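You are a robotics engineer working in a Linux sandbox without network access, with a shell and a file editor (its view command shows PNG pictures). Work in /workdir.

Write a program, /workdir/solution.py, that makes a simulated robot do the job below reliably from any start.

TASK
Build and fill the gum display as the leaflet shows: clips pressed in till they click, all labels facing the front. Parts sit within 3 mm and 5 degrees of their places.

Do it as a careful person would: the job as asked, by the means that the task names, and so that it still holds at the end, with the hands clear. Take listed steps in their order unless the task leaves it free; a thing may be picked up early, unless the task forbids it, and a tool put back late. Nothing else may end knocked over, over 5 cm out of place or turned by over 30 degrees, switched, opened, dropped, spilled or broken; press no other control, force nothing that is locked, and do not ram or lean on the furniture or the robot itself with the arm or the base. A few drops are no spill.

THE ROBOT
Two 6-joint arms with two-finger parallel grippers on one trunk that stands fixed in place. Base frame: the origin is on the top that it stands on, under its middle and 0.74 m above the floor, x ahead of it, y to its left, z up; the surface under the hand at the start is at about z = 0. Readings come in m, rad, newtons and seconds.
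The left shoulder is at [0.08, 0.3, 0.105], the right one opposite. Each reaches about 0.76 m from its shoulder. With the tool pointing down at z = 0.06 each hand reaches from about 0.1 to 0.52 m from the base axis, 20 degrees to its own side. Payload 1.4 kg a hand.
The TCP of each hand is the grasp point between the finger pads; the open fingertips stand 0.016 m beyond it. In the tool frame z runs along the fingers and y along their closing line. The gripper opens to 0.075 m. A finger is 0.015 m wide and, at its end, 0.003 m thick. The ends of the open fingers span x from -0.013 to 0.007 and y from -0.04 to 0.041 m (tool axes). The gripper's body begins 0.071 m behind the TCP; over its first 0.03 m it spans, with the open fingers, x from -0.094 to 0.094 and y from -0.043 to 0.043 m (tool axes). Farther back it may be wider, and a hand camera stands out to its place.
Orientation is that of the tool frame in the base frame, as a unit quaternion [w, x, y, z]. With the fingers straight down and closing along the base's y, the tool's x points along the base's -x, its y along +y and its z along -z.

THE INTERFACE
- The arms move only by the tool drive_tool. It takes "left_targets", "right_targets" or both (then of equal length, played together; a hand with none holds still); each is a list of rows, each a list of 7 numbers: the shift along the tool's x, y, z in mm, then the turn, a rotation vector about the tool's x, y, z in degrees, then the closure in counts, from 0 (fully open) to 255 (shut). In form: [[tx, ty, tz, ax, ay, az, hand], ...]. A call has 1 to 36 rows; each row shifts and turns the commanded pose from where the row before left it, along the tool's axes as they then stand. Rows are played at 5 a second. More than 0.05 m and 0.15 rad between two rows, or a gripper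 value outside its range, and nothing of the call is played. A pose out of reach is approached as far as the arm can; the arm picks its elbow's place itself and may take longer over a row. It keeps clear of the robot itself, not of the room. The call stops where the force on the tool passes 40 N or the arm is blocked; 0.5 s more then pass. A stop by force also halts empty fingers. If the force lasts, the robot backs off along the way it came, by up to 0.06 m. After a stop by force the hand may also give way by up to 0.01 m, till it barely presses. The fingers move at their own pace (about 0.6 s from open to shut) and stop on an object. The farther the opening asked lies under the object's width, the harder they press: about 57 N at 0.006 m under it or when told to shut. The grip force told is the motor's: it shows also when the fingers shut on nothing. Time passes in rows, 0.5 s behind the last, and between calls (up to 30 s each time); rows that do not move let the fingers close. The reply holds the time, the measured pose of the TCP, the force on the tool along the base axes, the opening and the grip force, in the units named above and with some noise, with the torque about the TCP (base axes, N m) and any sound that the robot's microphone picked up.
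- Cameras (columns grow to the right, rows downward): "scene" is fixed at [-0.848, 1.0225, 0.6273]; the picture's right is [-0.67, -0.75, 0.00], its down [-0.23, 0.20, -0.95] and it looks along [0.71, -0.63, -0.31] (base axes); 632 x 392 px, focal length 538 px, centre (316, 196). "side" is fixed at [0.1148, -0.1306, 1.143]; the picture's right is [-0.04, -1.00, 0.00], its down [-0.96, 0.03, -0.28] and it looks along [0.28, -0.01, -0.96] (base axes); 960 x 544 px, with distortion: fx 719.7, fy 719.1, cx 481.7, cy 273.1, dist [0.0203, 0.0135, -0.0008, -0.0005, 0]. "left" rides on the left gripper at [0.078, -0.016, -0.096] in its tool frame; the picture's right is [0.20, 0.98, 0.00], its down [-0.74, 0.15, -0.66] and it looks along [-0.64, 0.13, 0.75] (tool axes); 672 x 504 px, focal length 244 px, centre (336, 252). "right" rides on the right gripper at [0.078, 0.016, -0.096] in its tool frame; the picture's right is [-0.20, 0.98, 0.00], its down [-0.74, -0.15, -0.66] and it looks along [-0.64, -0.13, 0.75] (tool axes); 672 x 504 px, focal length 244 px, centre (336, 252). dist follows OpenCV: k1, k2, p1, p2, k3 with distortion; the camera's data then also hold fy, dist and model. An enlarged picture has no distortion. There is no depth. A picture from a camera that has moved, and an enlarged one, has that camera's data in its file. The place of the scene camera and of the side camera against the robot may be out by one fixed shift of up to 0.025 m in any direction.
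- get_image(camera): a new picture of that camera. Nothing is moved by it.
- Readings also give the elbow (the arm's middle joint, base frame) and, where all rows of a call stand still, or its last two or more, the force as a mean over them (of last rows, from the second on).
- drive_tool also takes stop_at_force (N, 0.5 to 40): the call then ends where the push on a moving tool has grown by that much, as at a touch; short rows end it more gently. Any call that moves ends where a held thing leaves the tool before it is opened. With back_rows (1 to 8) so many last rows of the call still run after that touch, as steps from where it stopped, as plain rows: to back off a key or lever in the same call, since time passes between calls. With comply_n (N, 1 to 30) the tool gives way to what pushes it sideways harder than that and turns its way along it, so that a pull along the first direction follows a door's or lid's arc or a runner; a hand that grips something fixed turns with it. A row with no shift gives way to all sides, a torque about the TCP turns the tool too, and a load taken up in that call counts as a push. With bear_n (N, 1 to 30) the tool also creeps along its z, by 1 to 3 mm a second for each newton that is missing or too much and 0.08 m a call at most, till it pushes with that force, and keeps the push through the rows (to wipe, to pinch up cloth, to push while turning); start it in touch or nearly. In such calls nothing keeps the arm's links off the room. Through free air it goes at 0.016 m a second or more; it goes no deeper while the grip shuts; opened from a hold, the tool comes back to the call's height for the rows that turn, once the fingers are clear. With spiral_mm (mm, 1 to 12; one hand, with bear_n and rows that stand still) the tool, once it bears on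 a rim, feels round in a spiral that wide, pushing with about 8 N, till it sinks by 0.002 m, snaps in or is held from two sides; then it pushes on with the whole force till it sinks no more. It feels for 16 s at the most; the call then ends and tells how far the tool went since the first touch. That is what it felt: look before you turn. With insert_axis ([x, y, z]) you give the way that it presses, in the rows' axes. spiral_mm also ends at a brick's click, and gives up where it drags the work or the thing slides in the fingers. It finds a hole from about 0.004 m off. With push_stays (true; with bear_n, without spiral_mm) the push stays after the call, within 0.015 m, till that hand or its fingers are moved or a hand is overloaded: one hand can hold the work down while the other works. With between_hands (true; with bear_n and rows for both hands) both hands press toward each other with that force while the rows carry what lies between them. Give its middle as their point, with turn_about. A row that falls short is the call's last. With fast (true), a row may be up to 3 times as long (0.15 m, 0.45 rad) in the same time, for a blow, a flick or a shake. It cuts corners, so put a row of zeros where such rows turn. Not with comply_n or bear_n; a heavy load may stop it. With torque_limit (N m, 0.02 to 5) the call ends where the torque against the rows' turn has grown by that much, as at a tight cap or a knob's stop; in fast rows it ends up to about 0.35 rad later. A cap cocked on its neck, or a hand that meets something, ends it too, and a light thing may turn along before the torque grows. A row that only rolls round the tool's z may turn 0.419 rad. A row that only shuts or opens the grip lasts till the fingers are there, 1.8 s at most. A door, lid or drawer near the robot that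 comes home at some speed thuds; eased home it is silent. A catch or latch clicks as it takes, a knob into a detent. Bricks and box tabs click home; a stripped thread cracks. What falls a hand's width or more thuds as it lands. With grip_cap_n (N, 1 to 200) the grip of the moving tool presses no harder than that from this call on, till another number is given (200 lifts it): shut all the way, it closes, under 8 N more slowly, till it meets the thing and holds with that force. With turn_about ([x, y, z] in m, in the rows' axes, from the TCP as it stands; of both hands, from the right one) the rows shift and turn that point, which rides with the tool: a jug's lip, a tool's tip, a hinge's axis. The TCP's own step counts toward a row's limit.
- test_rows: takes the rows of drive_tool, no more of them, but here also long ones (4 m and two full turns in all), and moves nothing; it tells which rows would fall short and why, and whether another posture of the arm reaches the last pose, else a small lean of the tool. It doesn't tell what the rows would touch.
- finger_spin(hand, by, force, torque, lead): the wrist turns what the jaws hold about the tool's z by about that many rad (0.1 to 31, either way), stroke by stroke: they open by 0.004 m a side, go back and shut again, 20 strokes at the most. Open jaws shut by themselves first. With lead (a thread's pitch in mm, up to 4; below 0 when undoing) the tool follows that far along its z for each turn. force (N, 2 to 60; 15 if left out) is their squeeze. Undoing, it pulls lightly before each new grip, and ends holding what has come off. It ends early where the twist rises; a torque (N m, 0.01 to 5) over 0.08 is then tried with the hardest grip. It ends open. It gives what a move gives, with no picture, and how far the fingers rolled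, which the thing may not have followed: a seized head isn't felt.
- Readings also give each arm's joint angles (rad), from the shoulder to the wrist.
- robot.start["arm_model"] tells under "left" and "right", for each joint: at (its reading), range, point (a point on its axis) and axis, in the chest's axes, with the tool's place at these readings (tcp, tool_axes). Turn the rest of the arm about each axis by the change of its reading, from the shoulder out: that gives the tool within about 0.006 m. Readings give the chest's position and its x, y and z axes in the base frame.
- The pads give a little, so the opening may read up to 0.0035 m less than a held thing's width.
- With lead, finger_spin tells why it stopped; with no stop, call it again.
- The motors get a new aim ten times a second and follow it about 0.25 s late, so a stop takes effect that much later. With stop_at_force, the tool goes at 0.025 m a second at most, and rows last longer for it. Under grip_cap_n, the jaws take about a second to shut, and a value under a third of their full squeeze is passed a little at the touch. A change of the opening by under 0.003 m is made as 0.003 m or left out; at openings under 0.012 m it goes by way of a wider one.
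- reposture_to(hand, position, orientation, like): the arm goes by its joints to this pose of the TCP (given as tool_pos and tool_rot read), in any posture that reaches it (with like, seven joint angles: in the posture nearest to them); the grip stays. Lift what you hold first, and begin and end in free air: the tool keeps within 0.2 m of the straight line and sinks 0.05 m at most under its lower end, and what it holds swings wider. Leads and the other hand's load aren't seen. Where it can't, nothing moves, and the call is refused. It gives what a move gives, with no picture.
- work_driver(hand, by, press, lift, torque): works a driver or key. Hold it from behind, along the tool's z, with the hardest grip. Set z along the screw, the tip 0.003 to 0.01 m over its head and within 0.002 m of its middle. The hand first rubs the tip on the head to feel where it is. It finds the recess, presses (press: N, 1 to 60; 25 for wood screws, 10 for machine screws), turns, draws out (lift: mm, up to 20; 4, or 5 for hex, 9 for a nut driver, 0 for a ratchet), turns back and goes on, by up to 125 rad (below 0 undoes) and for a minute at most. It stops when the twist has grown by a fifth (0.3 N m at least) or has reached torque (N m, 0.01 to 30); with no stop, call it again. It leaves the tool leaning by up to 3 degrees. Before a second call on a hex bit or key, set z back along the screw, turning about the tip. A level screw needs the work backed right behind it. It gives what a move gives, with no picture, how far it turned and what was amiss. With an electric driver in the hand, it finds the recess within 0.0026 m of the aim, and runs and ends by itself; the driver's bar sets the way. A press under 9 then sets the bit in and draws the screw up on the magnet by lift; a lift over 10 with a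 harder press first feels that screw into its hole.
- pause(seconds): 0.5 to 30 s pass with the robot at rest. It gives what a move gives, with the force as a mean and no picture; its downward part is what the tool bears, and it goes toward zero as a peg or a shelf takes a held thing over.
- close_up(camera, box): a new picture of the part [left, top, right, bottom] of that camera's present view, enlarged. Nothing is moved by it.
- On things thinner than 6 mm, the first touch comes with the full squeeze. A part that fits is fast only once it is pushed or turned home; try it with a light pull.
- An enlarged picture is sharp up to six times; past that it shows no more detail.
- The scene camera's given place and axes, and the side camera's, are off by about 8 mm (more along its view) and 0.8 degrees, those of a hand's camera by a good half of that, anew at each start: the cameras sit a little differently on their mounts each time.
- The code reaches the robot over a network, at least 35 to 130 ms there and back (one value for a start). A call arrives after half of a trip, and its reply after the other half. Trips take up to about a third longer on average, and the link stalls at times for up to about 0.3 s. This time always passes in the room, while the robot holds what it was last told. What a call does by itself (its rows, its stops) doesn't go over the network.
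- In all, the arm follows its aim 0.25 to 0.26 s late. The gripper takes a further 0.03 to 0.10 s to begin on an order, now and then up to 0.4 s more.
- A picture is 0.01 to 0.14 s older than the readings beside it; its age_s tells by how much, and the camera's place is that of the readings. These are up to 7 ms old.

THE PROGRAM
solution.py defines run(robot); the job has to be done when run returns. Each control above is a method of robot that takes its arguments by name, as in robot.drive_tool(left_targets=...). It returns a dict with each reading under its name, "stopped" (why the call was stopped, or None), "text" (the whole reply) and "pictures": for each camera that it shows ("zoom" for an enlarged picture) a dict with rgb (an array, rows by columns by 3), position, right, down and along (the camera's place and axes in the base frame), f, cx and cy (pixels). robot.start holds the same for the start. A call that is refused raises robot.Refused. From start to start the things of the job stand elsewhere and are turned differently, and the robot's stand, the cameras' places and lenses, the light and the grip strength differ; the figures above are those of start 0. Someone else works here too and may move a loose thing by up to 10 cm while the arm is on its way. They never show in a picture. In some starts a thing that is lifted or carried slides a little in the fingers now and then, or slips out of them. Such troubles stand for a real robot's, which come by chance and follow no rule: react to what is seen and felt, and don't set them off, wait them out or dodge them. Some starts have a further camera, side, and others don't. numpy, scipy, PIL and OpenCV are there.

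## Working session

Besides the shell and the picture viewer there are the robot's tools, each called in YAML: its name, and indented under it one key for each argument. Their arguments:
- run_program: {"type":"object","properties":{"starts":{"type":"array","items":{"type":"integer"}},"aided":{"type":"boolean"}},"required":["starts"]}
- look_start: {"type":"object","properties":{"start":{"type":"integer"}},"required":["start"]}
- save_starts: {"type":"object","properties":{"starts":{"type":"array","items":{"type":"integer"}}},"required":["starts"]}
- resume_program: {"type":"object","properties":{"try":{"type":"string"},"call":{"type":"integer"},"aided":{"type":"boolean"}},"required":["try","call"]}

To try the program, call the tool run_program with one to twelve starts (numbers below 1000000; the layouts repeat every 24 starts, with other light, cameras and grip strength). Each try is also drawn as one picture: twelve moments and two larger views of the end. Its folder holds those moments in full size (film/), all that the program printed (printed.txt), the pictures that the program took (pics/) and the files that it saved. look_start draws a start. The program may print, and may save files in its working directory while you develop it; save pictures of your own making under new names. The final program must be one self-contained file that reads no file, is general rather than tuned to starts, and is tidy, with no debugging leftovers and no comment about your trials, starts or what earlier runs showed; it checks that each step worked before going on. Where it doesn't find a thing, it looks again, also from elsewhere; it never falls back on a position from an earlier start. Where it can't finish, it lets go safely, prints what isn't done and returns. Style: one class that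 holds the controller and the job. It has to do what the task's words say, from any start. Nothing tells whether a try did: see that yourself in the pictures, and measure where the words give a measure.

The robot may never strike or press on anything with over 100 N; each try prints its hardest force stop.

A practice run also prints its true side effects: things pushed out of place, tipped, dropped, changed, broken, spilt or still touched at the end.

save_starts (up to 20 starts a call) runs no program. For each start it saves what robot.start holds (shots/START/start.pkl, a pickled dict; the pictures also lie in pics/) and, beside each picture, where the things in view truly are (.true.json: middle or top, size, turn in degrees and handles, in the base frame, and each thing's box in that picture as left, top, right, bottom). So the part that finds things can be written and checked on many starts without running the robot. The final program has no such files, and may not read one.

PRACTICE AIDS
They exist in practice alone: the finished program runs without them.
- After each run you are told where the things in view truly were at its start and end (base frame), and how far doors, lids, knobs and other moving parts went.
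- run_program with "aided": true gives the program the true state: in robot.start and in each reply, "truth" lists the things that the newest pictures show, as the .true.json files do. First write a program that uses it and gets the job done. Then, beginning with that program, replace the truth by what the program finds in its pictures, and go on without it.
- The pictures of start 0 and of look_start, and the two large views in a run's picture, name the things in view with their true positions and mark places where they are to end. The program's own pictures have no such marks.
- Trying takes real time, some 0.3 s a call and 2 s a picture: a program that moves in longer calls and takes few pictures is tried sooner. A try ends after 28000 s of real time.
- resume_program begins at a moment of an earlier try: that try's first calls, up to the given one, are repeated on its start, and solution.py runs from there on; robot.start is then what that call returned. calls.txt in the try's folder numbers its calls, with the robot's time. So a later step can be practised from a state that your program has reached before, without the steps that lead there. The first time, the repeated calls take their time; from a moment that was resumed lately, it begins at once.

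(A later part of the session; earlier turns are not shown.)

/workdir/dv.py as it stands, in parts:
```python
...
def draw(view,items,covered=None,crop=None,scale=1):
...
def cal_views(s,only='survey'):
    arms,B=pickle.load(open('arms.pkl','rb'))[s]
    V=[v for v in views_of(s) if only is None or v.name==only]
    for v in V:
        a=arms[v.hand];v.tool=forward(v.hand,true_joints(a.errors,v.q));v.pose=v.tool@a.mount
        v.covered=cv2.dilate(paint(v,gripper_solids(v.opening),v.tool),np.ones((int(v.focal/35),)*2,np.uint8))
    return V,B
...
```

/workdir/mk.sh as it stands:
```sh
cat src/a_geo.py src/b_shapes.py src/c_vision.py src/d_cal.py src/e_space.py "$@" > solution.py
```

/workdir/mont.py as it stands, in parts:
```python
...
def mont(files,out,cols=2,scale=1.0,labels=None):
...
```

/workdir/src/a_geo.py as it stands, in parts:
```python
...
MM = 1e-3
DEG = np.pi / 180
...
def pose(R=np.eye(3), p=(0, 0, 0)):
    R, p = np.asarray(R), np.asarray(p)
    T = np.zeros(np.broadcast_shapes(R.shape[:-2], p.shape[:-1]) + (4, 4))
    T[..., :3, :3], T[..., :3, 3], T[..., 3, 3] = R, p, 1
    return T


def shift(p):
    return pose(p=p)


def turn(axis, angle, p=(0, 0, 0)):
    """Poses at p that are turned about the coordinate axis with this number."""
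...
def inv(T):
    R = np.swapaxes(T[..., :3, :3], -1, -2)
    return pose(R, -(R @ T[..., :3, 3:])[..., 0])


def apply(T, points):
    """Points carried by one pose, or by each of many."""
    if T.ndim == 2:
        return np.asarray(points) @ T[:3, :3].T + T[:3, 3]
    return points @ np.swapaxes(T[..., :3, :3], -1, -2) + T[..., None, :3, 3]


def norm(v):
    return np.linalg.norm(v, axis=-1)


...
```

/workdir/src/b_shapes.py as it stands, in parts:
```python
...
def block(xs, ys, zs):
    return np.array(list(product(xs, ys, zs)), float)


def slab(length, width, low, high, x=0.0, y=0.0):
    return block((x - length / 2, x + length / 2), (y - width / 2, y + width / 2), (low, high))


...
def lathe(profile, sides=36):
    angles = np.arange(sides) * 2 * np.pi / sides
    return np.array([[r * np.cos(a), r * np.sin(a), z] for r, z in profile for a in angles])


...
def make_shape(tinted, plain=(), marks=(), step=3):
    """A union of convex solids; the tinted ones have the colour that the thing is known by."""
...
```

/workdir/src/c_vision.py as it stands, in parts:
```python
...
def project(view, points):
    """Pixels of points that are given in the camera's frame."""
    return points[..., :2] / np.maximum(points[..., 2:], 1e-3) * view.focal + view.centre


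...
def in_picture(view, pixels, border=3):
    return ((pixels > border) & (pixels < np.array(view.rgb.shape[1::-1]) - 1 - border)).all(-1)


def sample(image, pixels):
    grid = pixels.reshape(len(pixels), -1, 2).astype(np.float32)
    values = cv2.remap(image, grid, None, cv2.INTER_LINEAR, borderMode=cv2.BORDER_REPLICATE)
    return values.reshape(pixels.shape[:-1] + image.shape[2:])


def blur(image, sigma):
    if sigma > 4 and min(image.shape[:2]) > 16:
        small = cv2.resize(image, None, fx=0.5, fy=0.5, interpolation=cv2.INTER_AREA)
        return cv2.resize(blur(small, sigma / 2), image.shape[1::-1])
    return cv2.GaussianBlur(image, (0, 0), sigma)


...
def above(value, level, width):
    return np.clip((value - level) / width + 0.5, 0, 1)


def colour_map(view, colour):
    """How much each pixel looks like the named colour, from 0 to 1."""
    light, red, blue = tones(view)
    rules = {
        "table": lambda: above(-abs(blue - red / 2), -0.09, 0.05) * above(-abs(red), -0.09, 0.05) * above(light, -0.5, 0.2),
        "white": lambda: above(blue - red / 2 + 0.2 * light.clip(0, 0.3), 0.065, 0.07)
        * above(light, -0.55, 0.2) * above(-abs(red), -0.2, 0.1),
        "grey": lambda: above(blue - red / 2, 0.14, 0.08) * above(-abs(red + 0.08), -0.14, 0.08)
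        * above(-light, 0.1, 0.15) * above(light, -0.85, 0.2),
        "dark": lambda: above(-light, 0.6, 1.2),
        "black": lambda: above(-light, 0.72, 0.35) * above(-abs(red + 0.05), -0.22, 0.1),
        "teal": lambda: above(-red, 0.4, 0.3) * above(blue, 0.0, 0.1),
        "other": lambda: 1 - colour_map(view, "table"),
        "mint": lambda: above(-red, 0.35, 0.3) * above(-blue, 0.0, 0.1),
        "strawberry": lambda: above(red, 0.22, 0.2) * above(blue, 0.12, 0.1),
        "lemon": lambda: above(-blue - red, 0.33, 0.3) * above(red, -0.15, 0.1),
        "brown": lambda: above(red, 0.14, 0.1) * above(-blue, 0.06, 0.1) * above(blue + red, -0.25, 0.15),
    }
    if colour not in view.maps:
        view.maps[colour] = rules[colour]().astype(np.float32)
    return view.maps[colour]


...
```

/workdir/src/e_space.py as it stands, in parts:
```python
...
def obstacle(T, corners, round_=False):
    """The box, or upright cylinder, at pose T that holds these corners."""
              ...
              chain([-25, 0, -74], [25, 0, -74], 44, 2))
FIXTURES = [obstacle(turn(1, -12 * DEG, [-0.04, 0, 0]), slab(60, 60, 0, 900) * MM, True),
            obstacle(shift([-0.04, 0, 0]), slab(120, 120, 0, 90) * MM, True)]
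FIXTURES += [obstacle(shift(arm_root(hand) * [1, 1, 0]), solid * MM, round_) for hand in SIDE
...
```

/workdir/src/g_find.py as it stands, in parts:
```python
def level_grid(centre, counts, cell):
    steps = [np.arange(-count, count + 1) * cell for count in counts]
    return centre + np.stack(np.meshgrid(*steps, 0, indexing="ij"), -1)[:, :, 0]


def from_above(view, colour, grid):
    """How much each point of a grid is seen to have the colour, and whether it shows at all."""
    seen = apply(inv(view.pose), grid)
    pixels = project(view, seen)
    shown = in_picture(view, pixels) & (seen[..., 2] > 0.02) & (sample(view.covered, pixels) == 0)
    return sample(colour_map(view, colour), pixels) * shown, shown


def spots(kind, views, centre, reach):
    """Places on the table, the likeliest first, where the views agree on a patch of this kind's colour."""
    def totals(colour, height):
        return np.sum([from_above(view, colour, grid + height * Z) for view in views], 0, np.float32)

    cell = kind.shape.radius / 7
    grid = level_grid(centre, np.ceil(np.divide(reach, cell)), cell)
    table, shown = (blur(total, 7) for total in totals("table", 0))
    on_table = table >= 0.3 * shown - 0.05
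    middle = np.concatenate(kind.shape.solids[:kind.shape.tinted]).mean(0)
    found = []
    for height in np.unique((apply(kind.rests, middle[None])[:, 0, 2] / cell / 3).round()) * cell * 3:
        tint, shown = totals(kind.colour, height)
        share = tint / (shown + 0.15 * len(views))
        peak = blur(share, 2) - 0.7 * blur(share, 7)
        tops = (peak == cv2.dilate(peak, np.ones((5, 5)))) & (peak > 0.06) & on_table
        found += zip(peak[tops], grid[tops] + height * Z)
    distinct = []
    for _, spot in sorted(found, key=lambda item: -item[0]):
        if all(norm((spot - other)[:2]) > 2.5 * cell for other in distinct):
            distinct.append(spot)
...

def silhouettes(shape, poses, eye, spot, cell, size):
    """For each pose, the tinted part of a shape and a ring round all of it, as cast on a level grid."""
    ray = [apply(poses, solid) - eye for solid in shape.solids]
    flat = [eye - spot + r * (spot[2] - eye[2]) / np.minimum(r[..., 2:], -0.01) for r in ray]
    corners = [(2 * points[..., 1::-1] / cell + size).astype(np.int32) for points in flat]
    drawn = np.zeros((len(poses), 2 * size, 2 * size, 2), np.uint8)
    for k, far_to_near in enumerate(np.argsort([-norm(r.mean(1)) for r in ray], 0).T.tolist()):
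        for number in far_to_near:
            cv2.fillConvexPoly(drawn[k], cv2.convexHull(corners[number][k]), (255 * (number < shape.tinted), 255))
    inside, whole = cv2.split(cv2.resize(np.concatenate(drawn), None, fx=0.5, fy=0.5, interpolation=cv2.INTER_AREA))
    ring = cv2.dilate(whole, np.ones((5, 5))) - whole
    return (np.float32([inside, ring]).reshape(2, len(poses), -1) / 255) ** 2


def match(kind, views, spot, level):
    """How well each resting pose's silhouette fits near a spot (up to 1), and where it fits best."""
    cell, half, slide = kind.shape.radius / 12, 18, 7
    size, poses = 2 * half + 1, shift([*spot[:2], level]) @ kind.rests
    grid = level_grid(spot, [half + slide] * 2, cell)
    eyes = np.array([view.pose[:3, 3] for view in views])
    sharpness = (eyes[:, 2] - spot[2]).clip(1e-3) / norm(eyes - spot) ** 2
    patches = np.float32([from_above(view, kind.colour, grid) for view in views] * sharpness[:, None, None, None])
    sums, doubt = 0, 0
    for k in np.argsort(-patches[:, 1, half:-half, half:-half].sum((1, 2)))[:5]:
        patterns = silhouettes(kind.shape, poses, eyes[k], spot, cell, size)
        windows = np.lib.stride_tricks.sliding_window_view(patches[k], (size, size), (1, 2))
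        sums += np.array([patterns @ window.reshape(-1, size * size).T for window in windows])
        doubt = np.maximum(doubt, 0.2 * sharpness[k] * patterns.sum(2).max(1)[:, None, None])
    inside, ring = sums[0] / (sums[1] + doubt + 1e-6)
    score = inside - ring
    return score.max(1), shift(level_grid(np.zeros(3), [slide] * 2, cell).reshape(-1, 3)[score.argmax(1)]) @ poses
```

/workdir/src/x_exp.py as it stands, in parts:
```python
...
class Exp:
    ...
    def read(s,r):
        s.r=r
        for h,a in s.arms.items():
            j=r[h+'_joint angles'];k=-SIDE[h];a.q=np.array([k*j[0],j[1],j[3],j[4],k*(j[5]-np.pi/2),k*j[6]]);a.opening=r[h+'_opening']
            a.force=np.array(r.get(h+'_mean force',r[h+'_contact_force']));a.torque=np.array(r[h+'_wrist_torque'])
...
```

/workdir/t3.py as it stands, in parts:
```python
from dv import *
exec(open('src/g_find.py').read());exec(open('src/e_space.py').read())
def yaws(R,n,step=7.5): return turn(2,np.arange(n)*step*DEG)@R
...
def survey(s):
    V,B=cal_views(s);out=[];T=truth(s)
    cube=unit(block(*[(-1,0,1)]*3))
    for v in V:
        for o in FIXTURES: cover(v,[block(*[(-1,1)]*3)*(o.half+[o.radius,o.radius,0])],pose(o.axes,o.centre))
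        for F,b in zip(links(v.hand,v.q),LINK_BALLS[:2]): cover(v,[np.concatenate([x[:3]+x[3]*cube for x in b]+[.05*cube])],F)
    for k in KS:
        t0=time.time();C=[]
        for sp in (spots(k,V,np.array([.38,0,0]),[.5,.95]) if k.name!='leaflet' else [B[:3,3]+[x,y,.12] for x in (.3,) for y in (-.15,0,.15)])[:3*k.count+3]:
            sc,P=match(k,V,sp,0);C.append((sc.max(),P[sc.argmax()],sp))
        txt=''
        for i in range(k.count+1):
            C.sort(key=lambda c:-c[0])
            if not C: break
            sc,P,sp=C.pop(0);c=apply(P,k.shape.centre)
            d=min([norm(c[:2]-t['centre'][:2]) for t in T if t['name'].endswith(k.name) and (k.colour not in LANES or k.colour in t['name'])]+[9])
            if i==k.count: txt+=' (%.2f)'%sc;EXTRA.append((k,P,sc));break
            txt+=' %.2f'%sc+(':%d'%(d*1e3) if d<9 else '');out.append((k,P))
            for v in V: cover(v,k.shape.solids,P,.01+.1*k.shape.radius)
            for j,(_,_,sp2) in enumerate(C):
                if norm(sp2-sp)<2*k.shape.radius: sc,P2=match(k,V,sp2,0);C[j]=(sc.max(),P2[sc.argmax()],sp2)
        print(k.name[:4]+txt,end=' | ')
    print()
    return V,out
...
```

View /workdir/v/a.png

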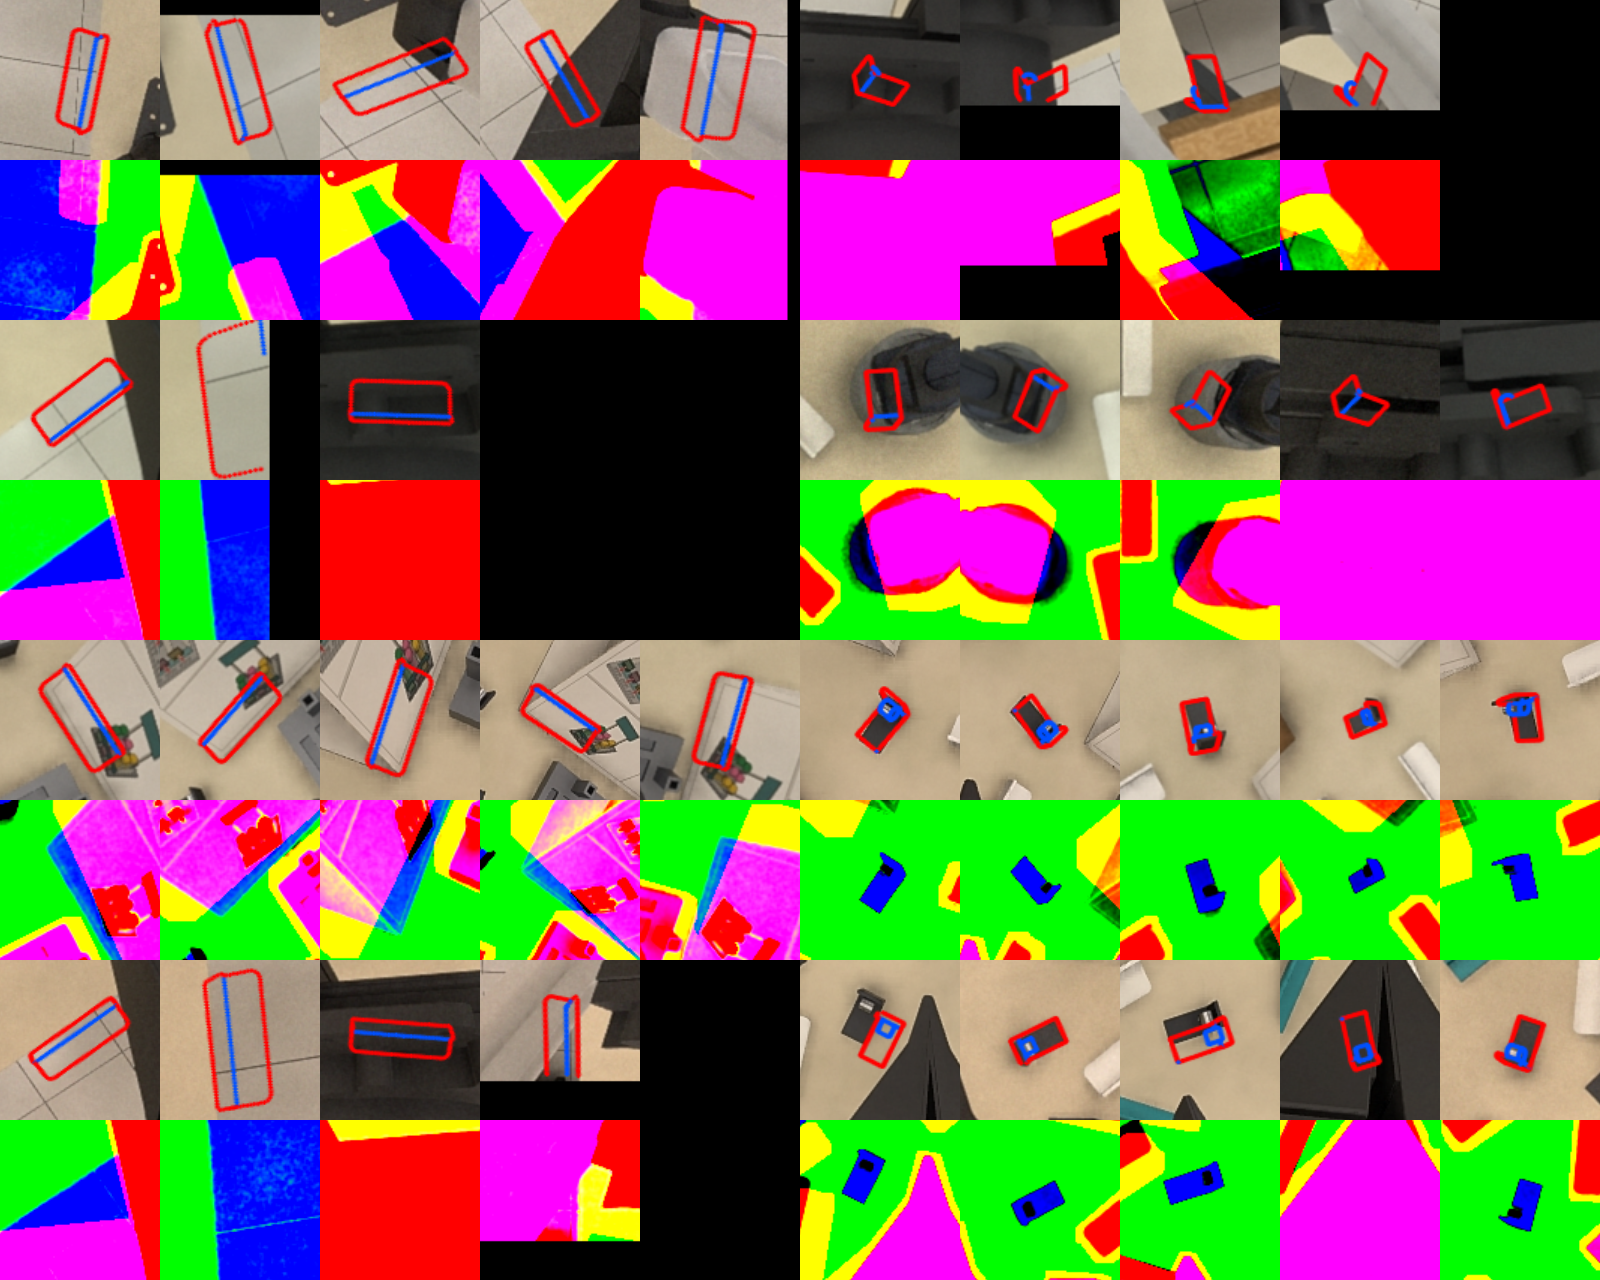

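```bash
cd /workdir && python - <<'E'
s=open('src/g_find.py').read()
a=s.index('def from_above(');b=s.index('def silhouettes')
s=s[:a]+'''def from_above(view, colour, grid):
    """Colour and weight of each point of a grid: first without what is covered, then with it."""
    seen = apply(inv(view.pose), grid)
    pixels = project(view, seen)
    framed = in_picture(view, pixels) & (seen[..., 2] > 0.02)
    weights = np.float32([framed & (sample(view.covered, pixels) == 0), framed])
    return np.array([sample(colour_map(view, colour), pixels) * weights, weights])


def spots(kind, views, centre, reach):
    """Places, the likeliest first, where the views agree on a patch of this kind's colour."""
    cell = kind.shape.radius / 7
    middle = np.concatenate(kind.shape.solids[:kind.shape.tinted]).mean(0)
    found, distinct = [], []
    for height in np.unique((apply(kind.rests, middle[None])[:, 0, 2] / cell / 3).round()) * cell * 3:
        grid = level_grid(centre + height * Z, np.ceil(np.divide(reach, cell)), cell)
        tint, weight = sum(from_above(view, kind.colour, grid) for view in views)
        free, every = tint / (weight + 0.1 * len(views))
        peak = blur(free, 1.5) - 1.2 * blur(every, 6)
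        tops = (peak == cv2.dilate(peak, np.ones((5, 5)))) & (peak > 0.04)
        found += zip(peak[tops], grid[tops])
    for _, spot in sorted(found, key=lambda item: -item[0]):
        if all(norm((spot - other)[:2]) > 2.5 * cell for other in distinct):
            distinct.append(spot)
    return distinct


'''+s[b:]
a=s.index('    patches = np.float32(');b=s.index('    return score.max(1)')
s=s[:a]+'''    patches = np.float32([from_above(view, kind.colour, grid) * weight for view, weight in zip(views, sharpness)])
    sums, doubt = 0, 1e-6
    for k in np.argsort(-patches[:, 1, 0, half:-half, half:-half].sum((1, 2)))[:5]:
        patterns = silhouettes(kind.shape, poses, eyes[k], spot, cell, size)
        windows = np.lib.stride_tricks.sliding_window_view(patches[k], (size, size), (2, 3))
        sums += patterns @ windows.reshape(2, 2, -1, size * size).swapaxes(2, 3)
        doubt = np.maximum(doubt, 0.2 * sharpness[k] * patterns.sum(2).max(1)[:, None, None])
    inside, ring = sums[0] / (sums[1] + doubt)
    score = inside - 1.4 * ring
'''+s[b:]
open('src/g_find.py','w').write(s)
s=open('src/e_space.py').read()
s=s.replace("obstacle(shift([-0.04, 0, 0]), slab(120, 120, 0, 90) * MM, True)","obstacle(shift([-0.02, 0, 0]), slab(120, 120, 0, 90) * MM, True)")
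s=s.replace("obstacle(turn(1, -12 * DEG, [-0.04, 0, 0]), slab(60, 60, 0, 900) * MM, True)","obstacle(turn(1, -12 * DEG, [-0.01, 0, 0]), slab(70, 70, 0, 900) * MM, True)")
open('src/e_space.py','w').write(s)
E
sed -i 's/\[:3\*k.count+3\]/[:4*k.count+4]/' t3.py; python t3.py 0 1 2 3 4 5 6 7 8 9 10 11;cat > /tmp/a.py <<'E'
from t3 import *
V,B=cal_views(10)
F=[(make_shape([lathe([(o.radius*1e3,-o.half[2]*1e3),(o.radius*1e3,o.half[2]*1e3)]) if o.radius else block(*[(-1e3,1e3)]*3)*o.half],step=5),pose(o.axes,o.centre)) for o in FIXTURES]
mont([draw(V[i],F) for i in (2,3,9)],'v/a.png',3)
E
python /tmp/a.py
```

```text
0 leaf 0.28 (-0.01) | cart 0.67 0.64 (0.37) | hold 0.44 (0.26) | base 0.84:15 (0.23) | sign 0.27:14 (0.27) | pot 0.80:10 0.80:12 (0.33) | pot 0.86:10 0.80:18 (0.23) | pot 0.80:21 0.78:16 (0.34) | rail 0.47:6 (0.00) | divi 0.71:6 0.66:8 0.59:797 0.57:7 (0.51) | push 0.58:5 0.43:120 0.33:692 (0.27) | tick 0.73:15 | tick 0.78 | tick 0.80 | 
1 leaf 0.29 (0.00) | cart 0.74 0.63 (0.43) | hold 0.44 | base 0.85:4 (0.21) | sign 0.33:711 (0.30) | pot 0.76:1 0.70:1 (0.32) | pot 0.82:2 0.79:3 (0.23) | pot 0.81:5 0.78:3 (0.24) | rail 0.75:7 (0.16) | divi 0.87:3 0.85:2 0.84:2 0.80:5 (0.60) | push 0.67:76 0.65:2 0.30:400 (0.29) | tick 0.72:1 (0.02) | tick 0.77 | tick 0.74 | 
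2 leaf 0.29 (0.18) | cart 0.74 0.64 (0.23) | hold 0.37 (0.05) | base 0.83:5 (0.28) | sign 0.37:5 (0.22) | pot 0.78:4 0.78:3 (0.30) | pot 0.84:3 0.82:4 (0.32) | pot 0.80:0 0.72:1 (0.34) | rail 0.81:6 (0.14) | divi 0.85:4 0.83:5 0.80:5 0.75:7 (0.46) | push 0.67:6 0.67:136 0.66:5 (0.32) | tick 0.75:5 | tick 0.67 (-0.11) | tick 0.54 (0.02) | 
3 leaf 0.18 (-0.14) | cart 0.76 0.71 (0.45) | hold 0.41 (0.07) | base 0.84:7 (0.21) | sign 0.36:16 (0.31) | pot 0.83:11 0.80:9 (0.32) | pot 0.84:15 0.82:11 (0.15) | pot 0.79:13 0.78:13 (0.27) | rail 0.72:2 (0.13) | divi 0.86:3 0.86:4 0.84:6 0.81:4 (0.56) | push 0.69:6 0.65:5 0.64:148 (0.26) | tick 0.75:14 (0.15) | tick 0.79 | tick 0.82 | 
4 leaf 0.22 (0.17) | cart 0.74 0.69 (0.32) | hold 0.36 (0.19) | base 0.85:10 (0.23) | sign 0.43:4 (0.21) | pot 0.80:3 0.79:7 (0.22) | pot 0.86:6 0.83:5 (0.23) | pot 0.80:5 0.79:7 (0.28) | rail 0.70:16 (0.04) | divi 0.87:10 0.86:10 0.86:7 0.83:12 (0.52) | push 0.66:11 0.62:258 0.59:11 (0.37) | tick 0.77:5 | tick 0.82 (-0.05) | tick 0.79 | 
5 leaf 0.18 (-0.03) | cart 0.73 0.69 (0.30) | hold 0.44 (0.41) | base 0.86:10 (0.16) | sign 0.31:32 (0.21) | pot 0.79:17 0.78:12 (0.31) | pot 0.82:14 0.80:17 (0.37) | pot 0.81:16 0.78:15 (0.22) | rail 0.62:2 (0.00) | divi 0.83:7 0.81:8 0.80:10 0.79:7 (0.31) | push 0.72:9 0.69:10 0.44:795 (0.37) | tick 0.77:14 | tick 0.73 | tick 0.72 | 
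6 leaf 0.15 (-0.01) | cart 0.73 0.71 (0.47) | hold 0.48 (0.22) | base 0.83:17 (0.18) | sign 0.37:586 (0.33) | pot 0.74:7 0.72:10 (0.33) | pot 0.77:5 0.41:11 (0.27) | pot 0.76:8 0.52:8 (0.33) | rail 0.73:7 (0.20) | divi 0.86:6 0.84:7 0.81:12 0.77:11 (0.44) | push 0.58:7 0.54:10 0.33:1032 (0.22) | tick 0.77:6 | tick 0.72 (-0.07) | tick 0.63 (0.00) | 
7 leaf 0.28 (0.24) | cart 0.70 0.38 (0.27) | hold 0.53 (0.45) | base 0.83:6 (0.20) | sign 0.43:9 (0.29) | pot 0.79:3 0.77:3 (0.32) | pot 0.81:2 0.72:1 (0.27) | pot 0.83:3 0.79:6 (0.32) | rail 0.64:3 | divi 0.83:5 0.83:3 0.82:5 0.78:5 (0.40) | push 0.61:2 0.54:233 0.27:303 (0.24) | tick 0.79:2 (0.22) | tick 0.65 (0.24) | tick 0.81 (0.13) | 
8 leaf 0.27 (0.16) | cart 0.61 0.57 (0.50) | hold 0.46 (0.27) | base 0.76:11 (0.15) | sign 0.42:4 (0.30) | pot 0.78:11 0.66:8 (0.27) | pot 0.75:7 0.71:8 (0.32) | pot 0.78:5 0.76:7 (0.31) | rail 0.38:5 (0.07) | divi 0.60:12 0.56:10 0.51:504 0.43:10 (0.41) | push 0.56:10 0.24:665 0.21:1011 (0.18) | tick 0.67:5 (0.11) | tick 0.81 (0.08) | tick 0.73 (0.08) | 
9 leaf 0.14 (-0.00) | cart 0.73 0.71 (0.28) | hold 0.52 (0.47) | base 0.83:8 (0.15) | sign 0.46:6 (0.26) | pot 0.78:6 0.74:7 (0.26) | pot 0.85:3 0.83:1 (0.24) | pot 0.79:6 0.74:7 (0.42) | rail 0.74:3 (0.00) | divi 0.87:1 0.84:2 0.84:2 0.82:1 (0.44) | push 0.73:2 0.69:3 0.68:196 (0.35) | tick 0.75:4 | tick 0.72 | tick 0.80 | 
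10 leaf 0.33 (-0.08) | cart 0.74 0.72 (0.39) | hold 0.50 (0.19) | base 0.83:7 (0.15) | sign 0.35:14 (0.29) | pot 0.80:1 0.79:4 (0.24) | pot 0.84:1 0.83:4 (0.32) | pot 0.81:5 0.79:3 (0.35) | rail 0.76:3 (0.06) | divi 0.84:2 0.83:1 0.82:2 0.58:2 (0.48) | push 0.79:3 0.73:3 0.73:176 (0.30) | tick 0.70:3 | tick 0.83 | tick 0.78 | 
11 leaf 0.26 (-0.01) | cart 0.76 0.69 (0.50) | hold 0.47 | base 0.83:1 (0.14) | sign 0.34:8 (0.30) | pot 0.78:5 0.72:9 (0.28) | pot 0.83:5 0.58:4 (0.31) | pot 0.79:4 0.78:7 (0.35) | rail 0.72:7 | divi 0.81:8 0.80:12 0.79:6 0.79:6 (0.52) | push 0.64:5 0.58:6 0.31:1018 (0.28) | tick 0.74:8 | tick 0.71 | tick 0.75 | 
2.9902641773223877
```

View /workdir/v/a.png

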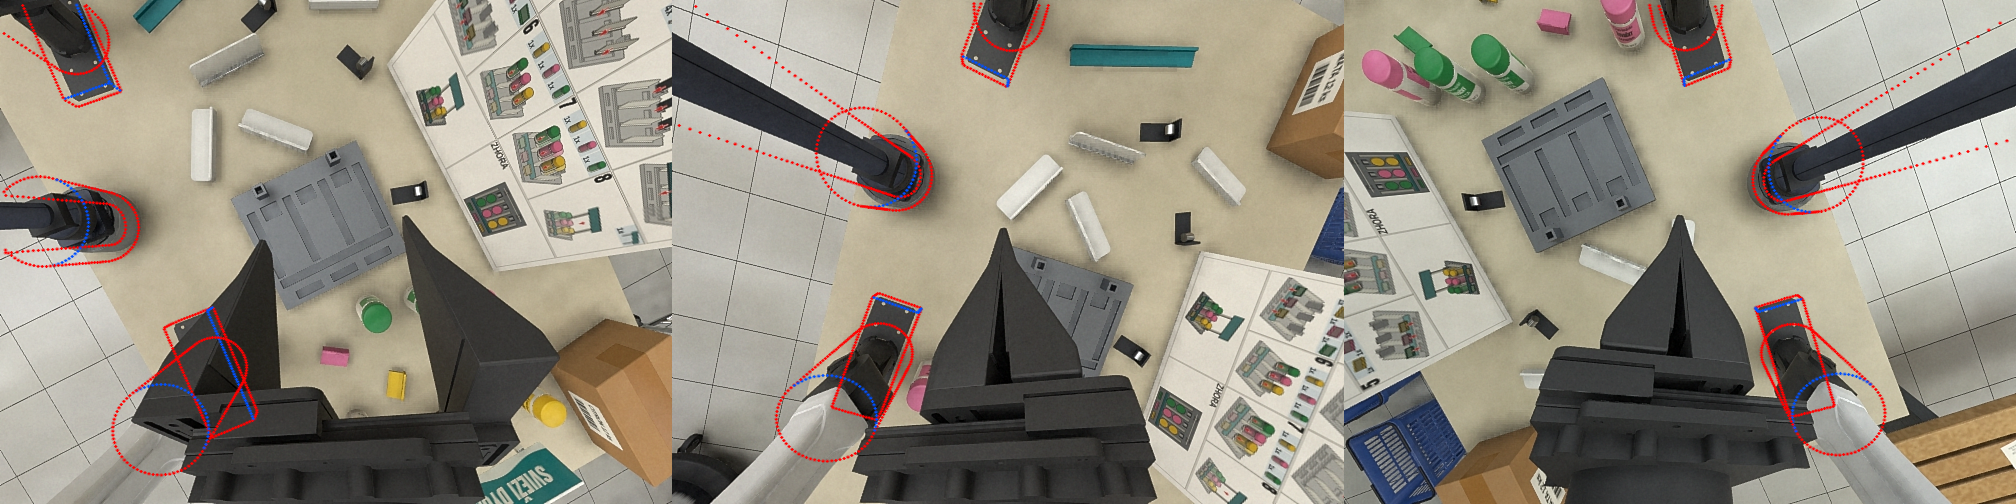

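```bash
cd /workdir && python - <<'E'
s=open('src/g_find.py').read()
a=s.index('def from_above(');b=s.index('def spots')
s=s[:a]+'''def from_above(view, colour, grid):
    """For each point of a grid: how much it has the colour, how much it is not bare table, and if it shows."""
    seen = apply(inv(view.pose), grid)
    pixels = project(view, seen)
    shown = in_picture(view, pixels) & (seen[..., 2] > 0.02) & (sample(view.covered, pixels) == 0)
    tint, other = (sample(colour_map(view, name), pixels) * shown for name in (colour, "other"))
    return np.float32([tint, np.maximum(tint, 0.5 * other), shown])


'''+s[b:]
s=s.replace('''        tint, weight = sum(from_above(view, kind.colour, grid) for view in views)
        free, every = tint / (weight + 0.1 * len(views))
        peak = blur(free, 1.5) - 1.2 * blur(every, 6)
''','''        tint, other, shown = sum(from_above(view, kind.colour, grid) for view in views)
        peak = blur(tint / (shown + 0.1 * len(views)), 1.5) - blur(other, 6) / (blur(shown, 6) + 0.01)
''')
s=s.replace("(peak > 0.04)","(peak > -0.1) & (tint > 0.2 * shown)")
a=s.index('    sums, doubt = 0, 1e-6');b=s.index('    return score.max(1)')
s=s[:a]+'''    sums, areas, doubt = 0, 0, 1e-6
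    for k in np.argsort(-patches[:, 2, half:-half, half:-half].sum((1, 2)))[:5]:
        patterns = silhouettes(kind.shape, poses, eyes[k], spot, cell, size)
        windows = np.lib.stride_tricks.sliding_window_view(patches[k], (size, size), (1, 2))
        windows = windows.reshape(3, -1, size * size).swapaxes(1, 2)
        sums, areas = sums + patterns @ windows[:2], areas + patterns @ windows[2]
        doubt = np.maximum(doubt, 0.2 * sharpness[k] * patterns.sum(2).max(1)[:, None, None])
    inside, ring = sums / (areas + doubt)
    score = inside - 1.2 * ring
'''+s[b:]
open('src/g_find.py','w').write(s)
s=open('src/e_space.py').read()
s=s.replace("slab(120, 120, 0, 90)","slab(108, 108, 0, 80)").replace("turn(1, -12 * DEG, [-0.01, 0, 0]), slab(70, 70,","turn(1, -12 * DEG, [-0.01, 0, 0]), slab(60, 60,")
open('src/e_space.py','w').write(s)
E
python t3.py 0 1 2 3 4 5 6 7 8 9 10 11
```

```text
0 leaf 0.44 (0.20) | cart 0.48 0.44 (0.31) | hold 0.38 (0.20) | base 0.85:9 (-0.02) | sign 0.16:57 | pot 0.79:10 0.78:13 (0.33) | pot 0.83:11 0.79:18 (0.21) | pot 0.78:14 0.54:20 (0.32) | rail 0.46:6 (0.03) | divi 0.73:6 0.66:6 0.58:2 0.51:696 (0.51) | push 0.70:5 0.61:4 0.48:120 (0.35) | tick 0.66:15 (0.04) | tick 0.73 | tick 0.64 | 
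1 leaf 0.42 (0.32) | cart 0.52 0.44 (0.36) | hold 0.39 | base 0.84:8 (0.08) | sign 0.30:871 (0.27) | pot 0.71:4 0.62:4 (0.31) | pot 0.81:2 0.78:4 (0.24) | pot 0.80:5 0.75:3 (0.23) | rail 0.74:6 | divi 0.87:3 0.86:5 0.85:2 0.80:4 (0.62) | push 0.68:78 0.64:2 0.61:1 (0.09) | tick 0.69:3 | tick 0.71 | tick 0.62 | 
2 leaf 0.45 (0.40) | cart 0.53 0.45 (0.02) | hold 0.31 (-0.02) | base 0.83:5 (0.01) | sign 0.36:4 (0.00) | pot 0.76:4 0.75:3 (0.28) | pot 0.82:3 0.80:1 (0.31) | pot 0.77:1 0.69:1 (0.33) | rail 0.78:7 (0.00) | divi 0.84:6 0.82:2 0.80:5 0.77:7 (0.46) | push 0.68:6 0.68:5 0.67:136 (0.07) | tick 0.67:5 | tick 0.63 | tick 0.48 | 
3 leaf 0.38 (0.28) | cart 0.50 0.48 (0.23) | hold 0.32 (0.07) | base 0.84:7 (-0.01) | sign 0.30:8 (0.23) | pot 0.81:11 0.79:9 (0.33) | pot 0.83:9 0.82:15 (0.09) | pot 0.76:13 0.76:14 (0.26) | rail 0.70:2 (0.00) | divi 0.87:3 0.84:6 0.83:6 0.82:4 (0.67) | push 0.69:148 0.68:6 0.66:5 (0.00) | tick 0.67:15 | tick 0.74 (0.00) | tick 0.72 | 
4 leaf 0.36 (0.48) | cart 0.62 0.54 (0.10) | hold 0.27 (0.04) | base 0.83:9 (0.04) | sign 0.19:813 (0.08) | pot 0.80:7 0.65:3 (0.22) | pot 0.82:6 0.82:5 (0.16) | pot 0.79:4 0.78:5 (0.26) | rail 0.60:16 | divi 0.86:10 0.85:11 0.85:7 0.82:12 (0.58) | push 0.71:258 0.66:11 0.65:11 (0.22) | tick 0.70:5 | tick 0.75 (0.00) | tick 0.65 | 
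5 leaf 0.39 (0.34) | cart 0.50 0.45 (0.01) | hold 0.30 (-0.00) | base 0.85:20 (-0.01) | sign 0.35:32 (0.16) | pot 0.78:17 0.74:15 (0.29) | pot 0.81:14 0.78:17 (0.36) | pot 0.79:16 0.75:15 (0.20) | rail 0.59:2 (0.05) | divi 0.83:7 0.81:11 0.80:7 0.80:8 (0.54) | push 0.71:9 0.68:10 0.66:91 (0.18) | tick 0.69:14 | tick 0.69 | tick 0.62 | 
6 leaf 0.36 (0.28) | cart 0.54 0.51 (0.44) | hold 0.38 (0.03) | base 0.81:17 (-0.07) | sign 0.37:759 (0.20) | pot 0.71:7 0.70:10 (0.32) | pot 0.76:5 0.14:346 (0.23) | pot 0.73:8 0.33:4 (0.31) | rail 0.58:14 (0.06) | divi 0.87:6 0.85:7 0.81:12 0.78:11 (0.61) | push 0.59:8 0.59:151 0.54:10 (0.46) | tick 0.70:6 | tick 0.65 (0.13) | tick 0.52 | 
7 leaf 0.47 (0.52) | cart 0.58 0.48 (0.15) | hold 0.47 | base 0.82:5 (0.01) | sign 0.31:2 (0.22) | pot 0.78:3 0.76:3 (0.30) | pot 0.81:2 0.71:1 (0.31) | pot 0.80:3 0.79:6 (0.29) | rail 0.62:3 | divi 0.83:4 0.83:3 0.83:5 0.77:5 (0.59) | push 0.64:5 0.58:3 0.54:233 (0.02) | tick 0.72:2 | tick 0.65 | tick 0.69 | 
8 leaf 0.46 (0.34) | cart 0.43 0.42 (0.31) | hold 0.36 (0.22) | base 0.74:11 (-0.02) | sign 0.36:4 (0.22) | pot 0.73:7 0.64:8 (0.26) | pot 0.73:7 0.70:8 (0.31) | pot 0.73:5 0.74:6 (0.30) | rail 0.36:5 (0.15) | divi 0.62:12 0.52:7 0.45:10 0.44:244 (0.39) | push 0.57:10 0.36:100 0.25:456 (0.28) | tick 0.61:5 (0.13) | tick 0.74 (0.12) | tick 0.62 (0.11) | 
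9 leaf 0.33 (0.29) | cart 0.56 0.55 (0.21) | hold 0.41 (-0.00) | base 0.82:10 (-0.20) | sign 0.42:8 (0.02) | pot 0.75:4 0.72:7 (0.24) | pot 0.83:3 0.81:1 (0.26) | pot 0.76:8 0.73:7 (0.41) | rail 0.71:3 (0.00) | divi 0.87:1 0.84:4 0.84:2 0.83:1 (0.53) | push 0.73:2 0.70:2 0.68:196 (0.26) | tick 0.69:4 | tick 0.67 | tick 0.68 | 
10 leaf 0.46 (0.19) | cart 0.55 0.45 (0.29) | hold 0.45 (-0.00) | base 0.82:3 (-0.04) | sign 0.21:0 (0.16) | pot 0.78:1 0.75:4 (0.24) | pot 0.82:5 0.80:4 (0.30) | pot 0.79:5 0.76:3 (0.32) | rail 0.73:3 (0.04) | divi 0.84:2 0.84:1 0.83:2 0.59:3 (0.55) | push 0.79:3 0.75:3 0.73:176 (0.33) | tick 0.68:5 | tick 0.80 (0.00) | tick 0.67 | 
11 leaf 0.41 (0.26) | cart 0.50 0.47 (0.38) | hold 0.37 | base 0.84:6 (-0.01) | sign 0.22:846 (0.18) | pot 0.77:5 0.38:9 (0.16) | pot 0.80:5 0.61:4 (0.30) | pot 0.75:4 0.72:7 (0.20) | rail 0.70:10 (0.03) | divi 0.82:5 0.82:7 0.79:12 0.79:9 (0.55) | push 0.64:6 0.63:5 0.62:173 (0.08) | tick 0.65:8 | tick 0.66 | tick 0.56 | 
3.933441638946533
```

```bash
cd /workdir && python - <<'E'
s=open('src/g_find.py').read()
s=s.replace("np.maximum(tint, 0.5 * other), shown","np.where(shown, np.maximum(tint, 0.4 * other), 0.5), shown")
a=s.index('    sums, areas, doubt = 0');b=s.index('    return score.max(1)')
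s=s[:a]+'''    evidence, area, doubt = 0, 0, 1e-6
    for k in np.argsort(-sharpness * patches[:, 2, half:-half, half:-half].sum((1, 2)))[:6]:
        inside, ring = silhouettes(kind.shape, poses, eyes[k], spot, cell, size)
        windows = np.lib.stride_tricks.sliding_window_view(patches[k], (size, size), (1, 2))
        tint, other, shown = windows.reshape(3, -1, size * size).swapaxes(1, 2)
        seen = inside @ shown
        evidence += sharpness[k] * (inside @ tint - 1.2 * seen * (ring @ other) / (ring.sum(1)[:, None] + 1))
        area += sharpness[k] * seen
        doubt = max(doubt, 0.2 * sharpness[k] * inside.sum(1).max())
    score = evidence / (area + doubt)
'''+s[b:]
s=s.replace("np.float32([from_above(view, kind.colour, grid) * weight for view, weight in zip(views, sharpness)])","np.array([from_above(view, kind.colour, grid) for view in views])")
open('src/g_find.py','w').write(s)
s=open('src/c_vision.py').read()
s=s.replace('''"teal": lambda: above(-red, 0.4, 0.3) * above(blue, 0.0, 0.1),''','''"teal": lambda: above(-red, 0.4, 0.3) * above(-abs(blue - 0.22), -0.22, 0.1),''')
open('src/c_vision.py','w').write(s)
E
python t3.py 0 1 2 3 4 5 6 7 8 9 10 11
```

```text
0 leaf 0.33 (0.23) | cart | hold | base 0.77:9 | sign | pot | pot | pot | rail | divi 0.75:5 0.55:3 0.53:10 | push 0.65:5 0.61:5 0.45:120 (0.00) | tick | tick 0.70 | tick | 
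1 leaf 0.31 (0.23) | cart | hold | base 0.76:8 | sign | pot | pot | pot | rail | divi 0.82:2 0.80:7 0.80:3 0.00:5 | push 0.68:76 0.65:2 | tick | tick 0.73 | tick 0.63 (0.26) | 
2 leaf 0.36 (0.29) | cart | hold 0.33 | base 0.74:5 | sign | pot 0.76:2 | pot 0.81:3 0.80:1 | pot | rail | divi | push | tick 0.60:5 | tick 0.64 | tick | 
3 leaf 0.31 (0.27) | cart | hold 0.31 | base 0.76:7 | sign | pot | pot | pot | rail 0.66:10 | divi 0.83:0 0.80:4 | push 0.67:5 0.65:148 0.64:5 (-0.00) | tick | tick | tick | 
4 leaf 0.27 (0.27) | cart | hold 0.32 (0.20) | base 0.71:9 | sign | pot 0.74:7 | pot 0.82:4 | pot 0.76:5 0.72:5 | rail | divi | push 0.61:259 | tick 0.66:5 | tick 0.71 (0.22) | tick 0.66 | 
5 leaf 0.32 (0.31) | cart | hold 0.28 | base | sign | pot | pot | pot | rail | divi 0.80:7 0.79:8 0.77:12 | push 0.68:10 0.67:11 -0.01:15 | tick | tick | tick | 
6 leaf 0.28 (0.24) | cart | hold 0.25 | base 0.74:12 | sign | pot | pot | pot | rail | divi 0.75:10 0.74:12 | push 0.60:151 0.55:12 0.01:157 | tick | tick | tick | 
7 leaf 0.34 (0.32) | cart | hold 0.24 | base 0.77:5 | sign | pot | pot | pot | rail 0.58:3 | divi 0.82:3 0.81:5 0.80:6 | push 0.61:3 | tick | tick | tick | 
8 leaf 0.34 (0.26) | cart | hold | base 0.68:10 | sign | pot | pot | pot | rail | divi 0.46:10 0.42:14 0.38:7 0.02:34 | push 0.35:10 0.30:9 0.01:24 | tick | tick | tick | 
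9 leaf 0.23 (0.17) | cart | hold 0.25 | base | sign | pot | pot | pot | rail 0.67:3 | divi 0.82:4 0.81:1 0.79:2 0.79:2 (0.00) | push 0.71:196 0.69:2 0.00:195 | tick 0.68:3 | tick | tick | 
10 leaf 0.33 (0.21) | cart | hold | base 0.71:9 | sign | pot | pot 0.75:4 | pot | rail | divi 0.82:2 0.81:1 0.79:4 0.00:4 (0.00) | push 0.77:3 0.72:176 0.68:3 (0.00) | tick | tick 0.81 | tick | 
11 leaf 0.31 (0.25) | cart | hold | base 0.77:8 | sign | pot | pot | pot | rail | divi 0.80:6 0.78:5 0.77:7 0.00:9 | push 0.64:5 0.64:173 0.60:6 (-0.00) | tick 0.62:8 | tick 0.66 | tick | 
1.8755457401275635
```

```bash
cd /workdir && python - <<'E'
s=open('src/g_find.py').read()
s=s.replace("np.where(shown, np.maximum(tint, 0.4 * other), 0.5), shown","np.maximum(tint, 0.4 * other), shown")
s=s.replace("""        seen = inside @ shown
        evidence += sharpness[k] * (inside @ tint - 1.2 * seen * (ring @ other) / (ring.sum(1)[:, None] + 1))
""","""        seen, clutter = inside @ shown, ring @ (other + 0.5 * (1 - shown)) / (ring.sum(1)[:, None] + 1)
        evidence += sharpness[k] * (inside @ tint - 1.2 * seen * clutter)
""")
open('src/g_find.py','w').write(s)
E
python t3.py 0 1 2 3 4 5 6 7 8 9 10 11
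```

```text
0 leaf 0.33 (0.23) | cart 0.46 0.37 (0.12) | hold 0.31 (0.18) | base 0.77:9 (-0.06) | sign 0.01:42 | pot 0.69:13 0.67:10 (0.19) | pot 0.76:18 0.68:11 (0.13) | pot 0.56:14 0.48:21 (0.29) | rail 0.45:6 (0.00) | divi 0.75:6 0.68:6 0.50:2 0.46:4 (0.41) | push 0.65:5 0.61:4 0.46:120 (0.36) | tick 0.60:16 (-0.02) | tick 0.70 | tick 0.63 | 
1 leaf 0.31 (0.23) | cart 0.49 0.39 (0.10) | hold 0.33 | base 0.77:8 (-0.02) | sign 0.14:873 (0.09) | pot 0.63:1 0.62:4 (0.22) | pot 0.80:2 0.58:4 (0.13) | pot 0.75:3 0.72:5 (0.19) | rail 0.67:6 | divi 0.82:2 0.80:7 0.77:4 0.68:4 (0.42) | push 0.68:76 0.65:2 0.61:1 (0.09) | tick 0.61:3 | tick 0.73 | tick 0.63 | 
2 leaf 0.36 (0.29) | cart 0.47 0.41 (-0.02) | hold 0.33 (-0.07) | base 0.75:8 (0.02) | sign 0.03:514 | pot 0.76:3 0.61:4 (0.19) | pot 0.80:3 0.80:4 (0.23) | pot 0.67:2 0.63:5 (0.17) | rail 0.74:7 (0.00) | divi 0.80:5 0.76:5 0.72:7 0.65:4 (0.41) | push 0.69:7 0.67:136 0.63:5 (0.03) | tick 0.60:5 | tick 0.64 | tick 0.35 | 
3 leaf 0.31 (0.27) | cart 0.44 0.44 (0.21) | hold 0.28 (0.11) | base 0.76:7 (-0.07) | sign 0.24:640 (0.12) | pot 0.79:11 0.74:9 (0.19) | pot 0.78:15 0.71:9 (0.06) | pot 0.73:13 0.67:14 (0.22) | rail 0.56:3 (0.00) | divi 0.82:7 0.81:3 0.80:1 0.77:6 (0.45) | push 0.64:5 0.60:148 0.55:7 (0.05) | tick 0.42:15 | tick 0.71 (0.00) | tick 0.71 | 
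4 leaf 0.27 (0.27) | cart 0.49 0.42 (0.05) | hold 0.33 (0.05) | base 0.71:9 (0.01) | sign 0.12:848 (0.03) | pot 0.74:7 0.48:3 (0.15) | pot 0.83:5 0.65:6 (0.04) | pot 0.77:5 0.71:4 (0.19) | rail 0.53:17 (0.00) | divi 0.82:10 0.81:8 0.81:11 0.80:12 (0.39) | push 0.63:11 0.62:11 0.60:258 (0.24) | tick 0.67:5 | tick 0.71 (0.00) | tick 0.66 | 
5 leaf 0.32 (0.31) | cart 0.45 0.42 (0.07) | hold 0.31 (0.24) | base 0.72:10 (-0.01) | sign 0.17:21 (0.10) | pot 0.74:17 0.62:12 (0.21) | pot 0.79:14 0.75:17 (0.33) | pot 0.66:16 0.63:15 (0.19) | rail 0.54:10 (-0.01) | divi 0.80:7 0.79:9 0.79:8 0.73:15 (0.28) | push 0.68:10 0.67:11 0.62:88 (0.27) | tick 0.68:14 | tick 0.66 | tick 0.62 | 
6 leaf 0.28 (0.24) | cart 0.47 0.44 (0.19) | hold 0.34 (0.14) | base 0.75:17 (-0.12) | sign 0.09:18 | pot 0.71:7 0.64:10 (0.27) | pot 0.72:5 0.47:12 (0.02) | pot 0.69:8 0.30:120 (0.04) | rail 0.73:12 (0.00) | divi 0.81:7 0.75:9 0.74:12 0.73:6 (0.39) | push 0.60:151 0.55:12 0.55:7 (0.35) | tick 0.71:6 | tick 0.54 | tick 0.15 (0.13) | 
7 leaf 0.34 (0.32) | cart 0.47 0.45 (0.06) | hold 0.42 (0.15) | base 0.77:5 (0.02) | sign 0.15:697 (0.13) | pot 0.77:3 0.69:4 (0.26) | pot 0.76:2 0.27:70 (0.07) | pot 0.77:6 0.76:3 (0.25) | rail 0.56:3 (0.02) | divi 0.81:5 0.78:4 0.66:3 0.58:2 (0.39) | push 0.62:5 0.62:4 0.54:231 (0.19) | tick 0.73:2 | tick 0.15 (-0.00) | tick 0.63 | 
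8 leaf 0.34 (0.26) | cart 0.42 0.39 (0.16) | hold 0.35 (0.09) | base 0.67:11 (-0.03) | sign 0.17:4 (0.16) | pot 0.65:7 0.58:8 (0.15) | pot 0.67:7 0.65:8 (0.26) | pot 0.67:7 0.64:5 (0.30) | rail 0.29:5 (0.00) | divi 0.49:12 0.46:10 0.43:8 0.38:7 (0.22) | push 0.44:10 0.32:100 0.29:10 (0.25) | tick 0.55:5 (0.08) | tick 0.76 (0.07) | tick 0.64 (0.05) | 
9 leaf 0.23 (0.17) | cart 0.50 0.47 (0.03) | hold 0.41 (0.12) | base 0.67:6 (-0.18) | sign 0.26:8 (0.12) | pot 0.64:4 0.52:7 (0.18) | pot 0.79:3 0.79:1 (0.19) | pot 0.64:4 0.62:6 (0.39) | rail 0.68:3 (0.00) | divi 0.84:1 0.82:4 0.79:2 0.78:1 (0.40) | push 0.72:2 0.69:196 0.69:2 (0.21) | tick 0.68:3 | tick 0.68 | tick 0.68 | 
10 leaf 0.33 (0.21) | cart 0.49 0.44 (0.09) | hold 0.42 | base 0.74:4 (-0.10) | sign 0.06:11 (0.01) | pot 0.76:1 0.70:4 (0.20) | pot 0.74:4 0.57:5 (0.23) | pot 0.76:5 0.49:4 (0.30) | rail 0.67:3 (0.01) | divi 0.82:2 0.81:1 0.80:2 0.59:2 (0.36) | push 0.77:3 0.71:176 0.64:4 (0.34) | tick 0.68:5 | tick 0.81 (0.00) | tick 0.69 | 
11 leaf 0.31 (0.25) | cart 0.54 0.39 (0.17) | hold 0.34 | base 0.77:6 (-0.07) | sign 0.13:846 (0.04) | pot 0.75:5 0.39:9 (0.11) | pot 0.80:5 0.42:4 (0.27) | pot 0.69:7 0.64:4 (0.18) | rail 0.52:7 (0.16) | divi 0.80:6 0.77:4 0.77:9 0.69:12 (0.36) | push 0.64:5 0.62:173 0.60:6 (0.17) | tick 0.62:8 | tick 0.66 | tick 0.59 | 
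3.165156126022339
```

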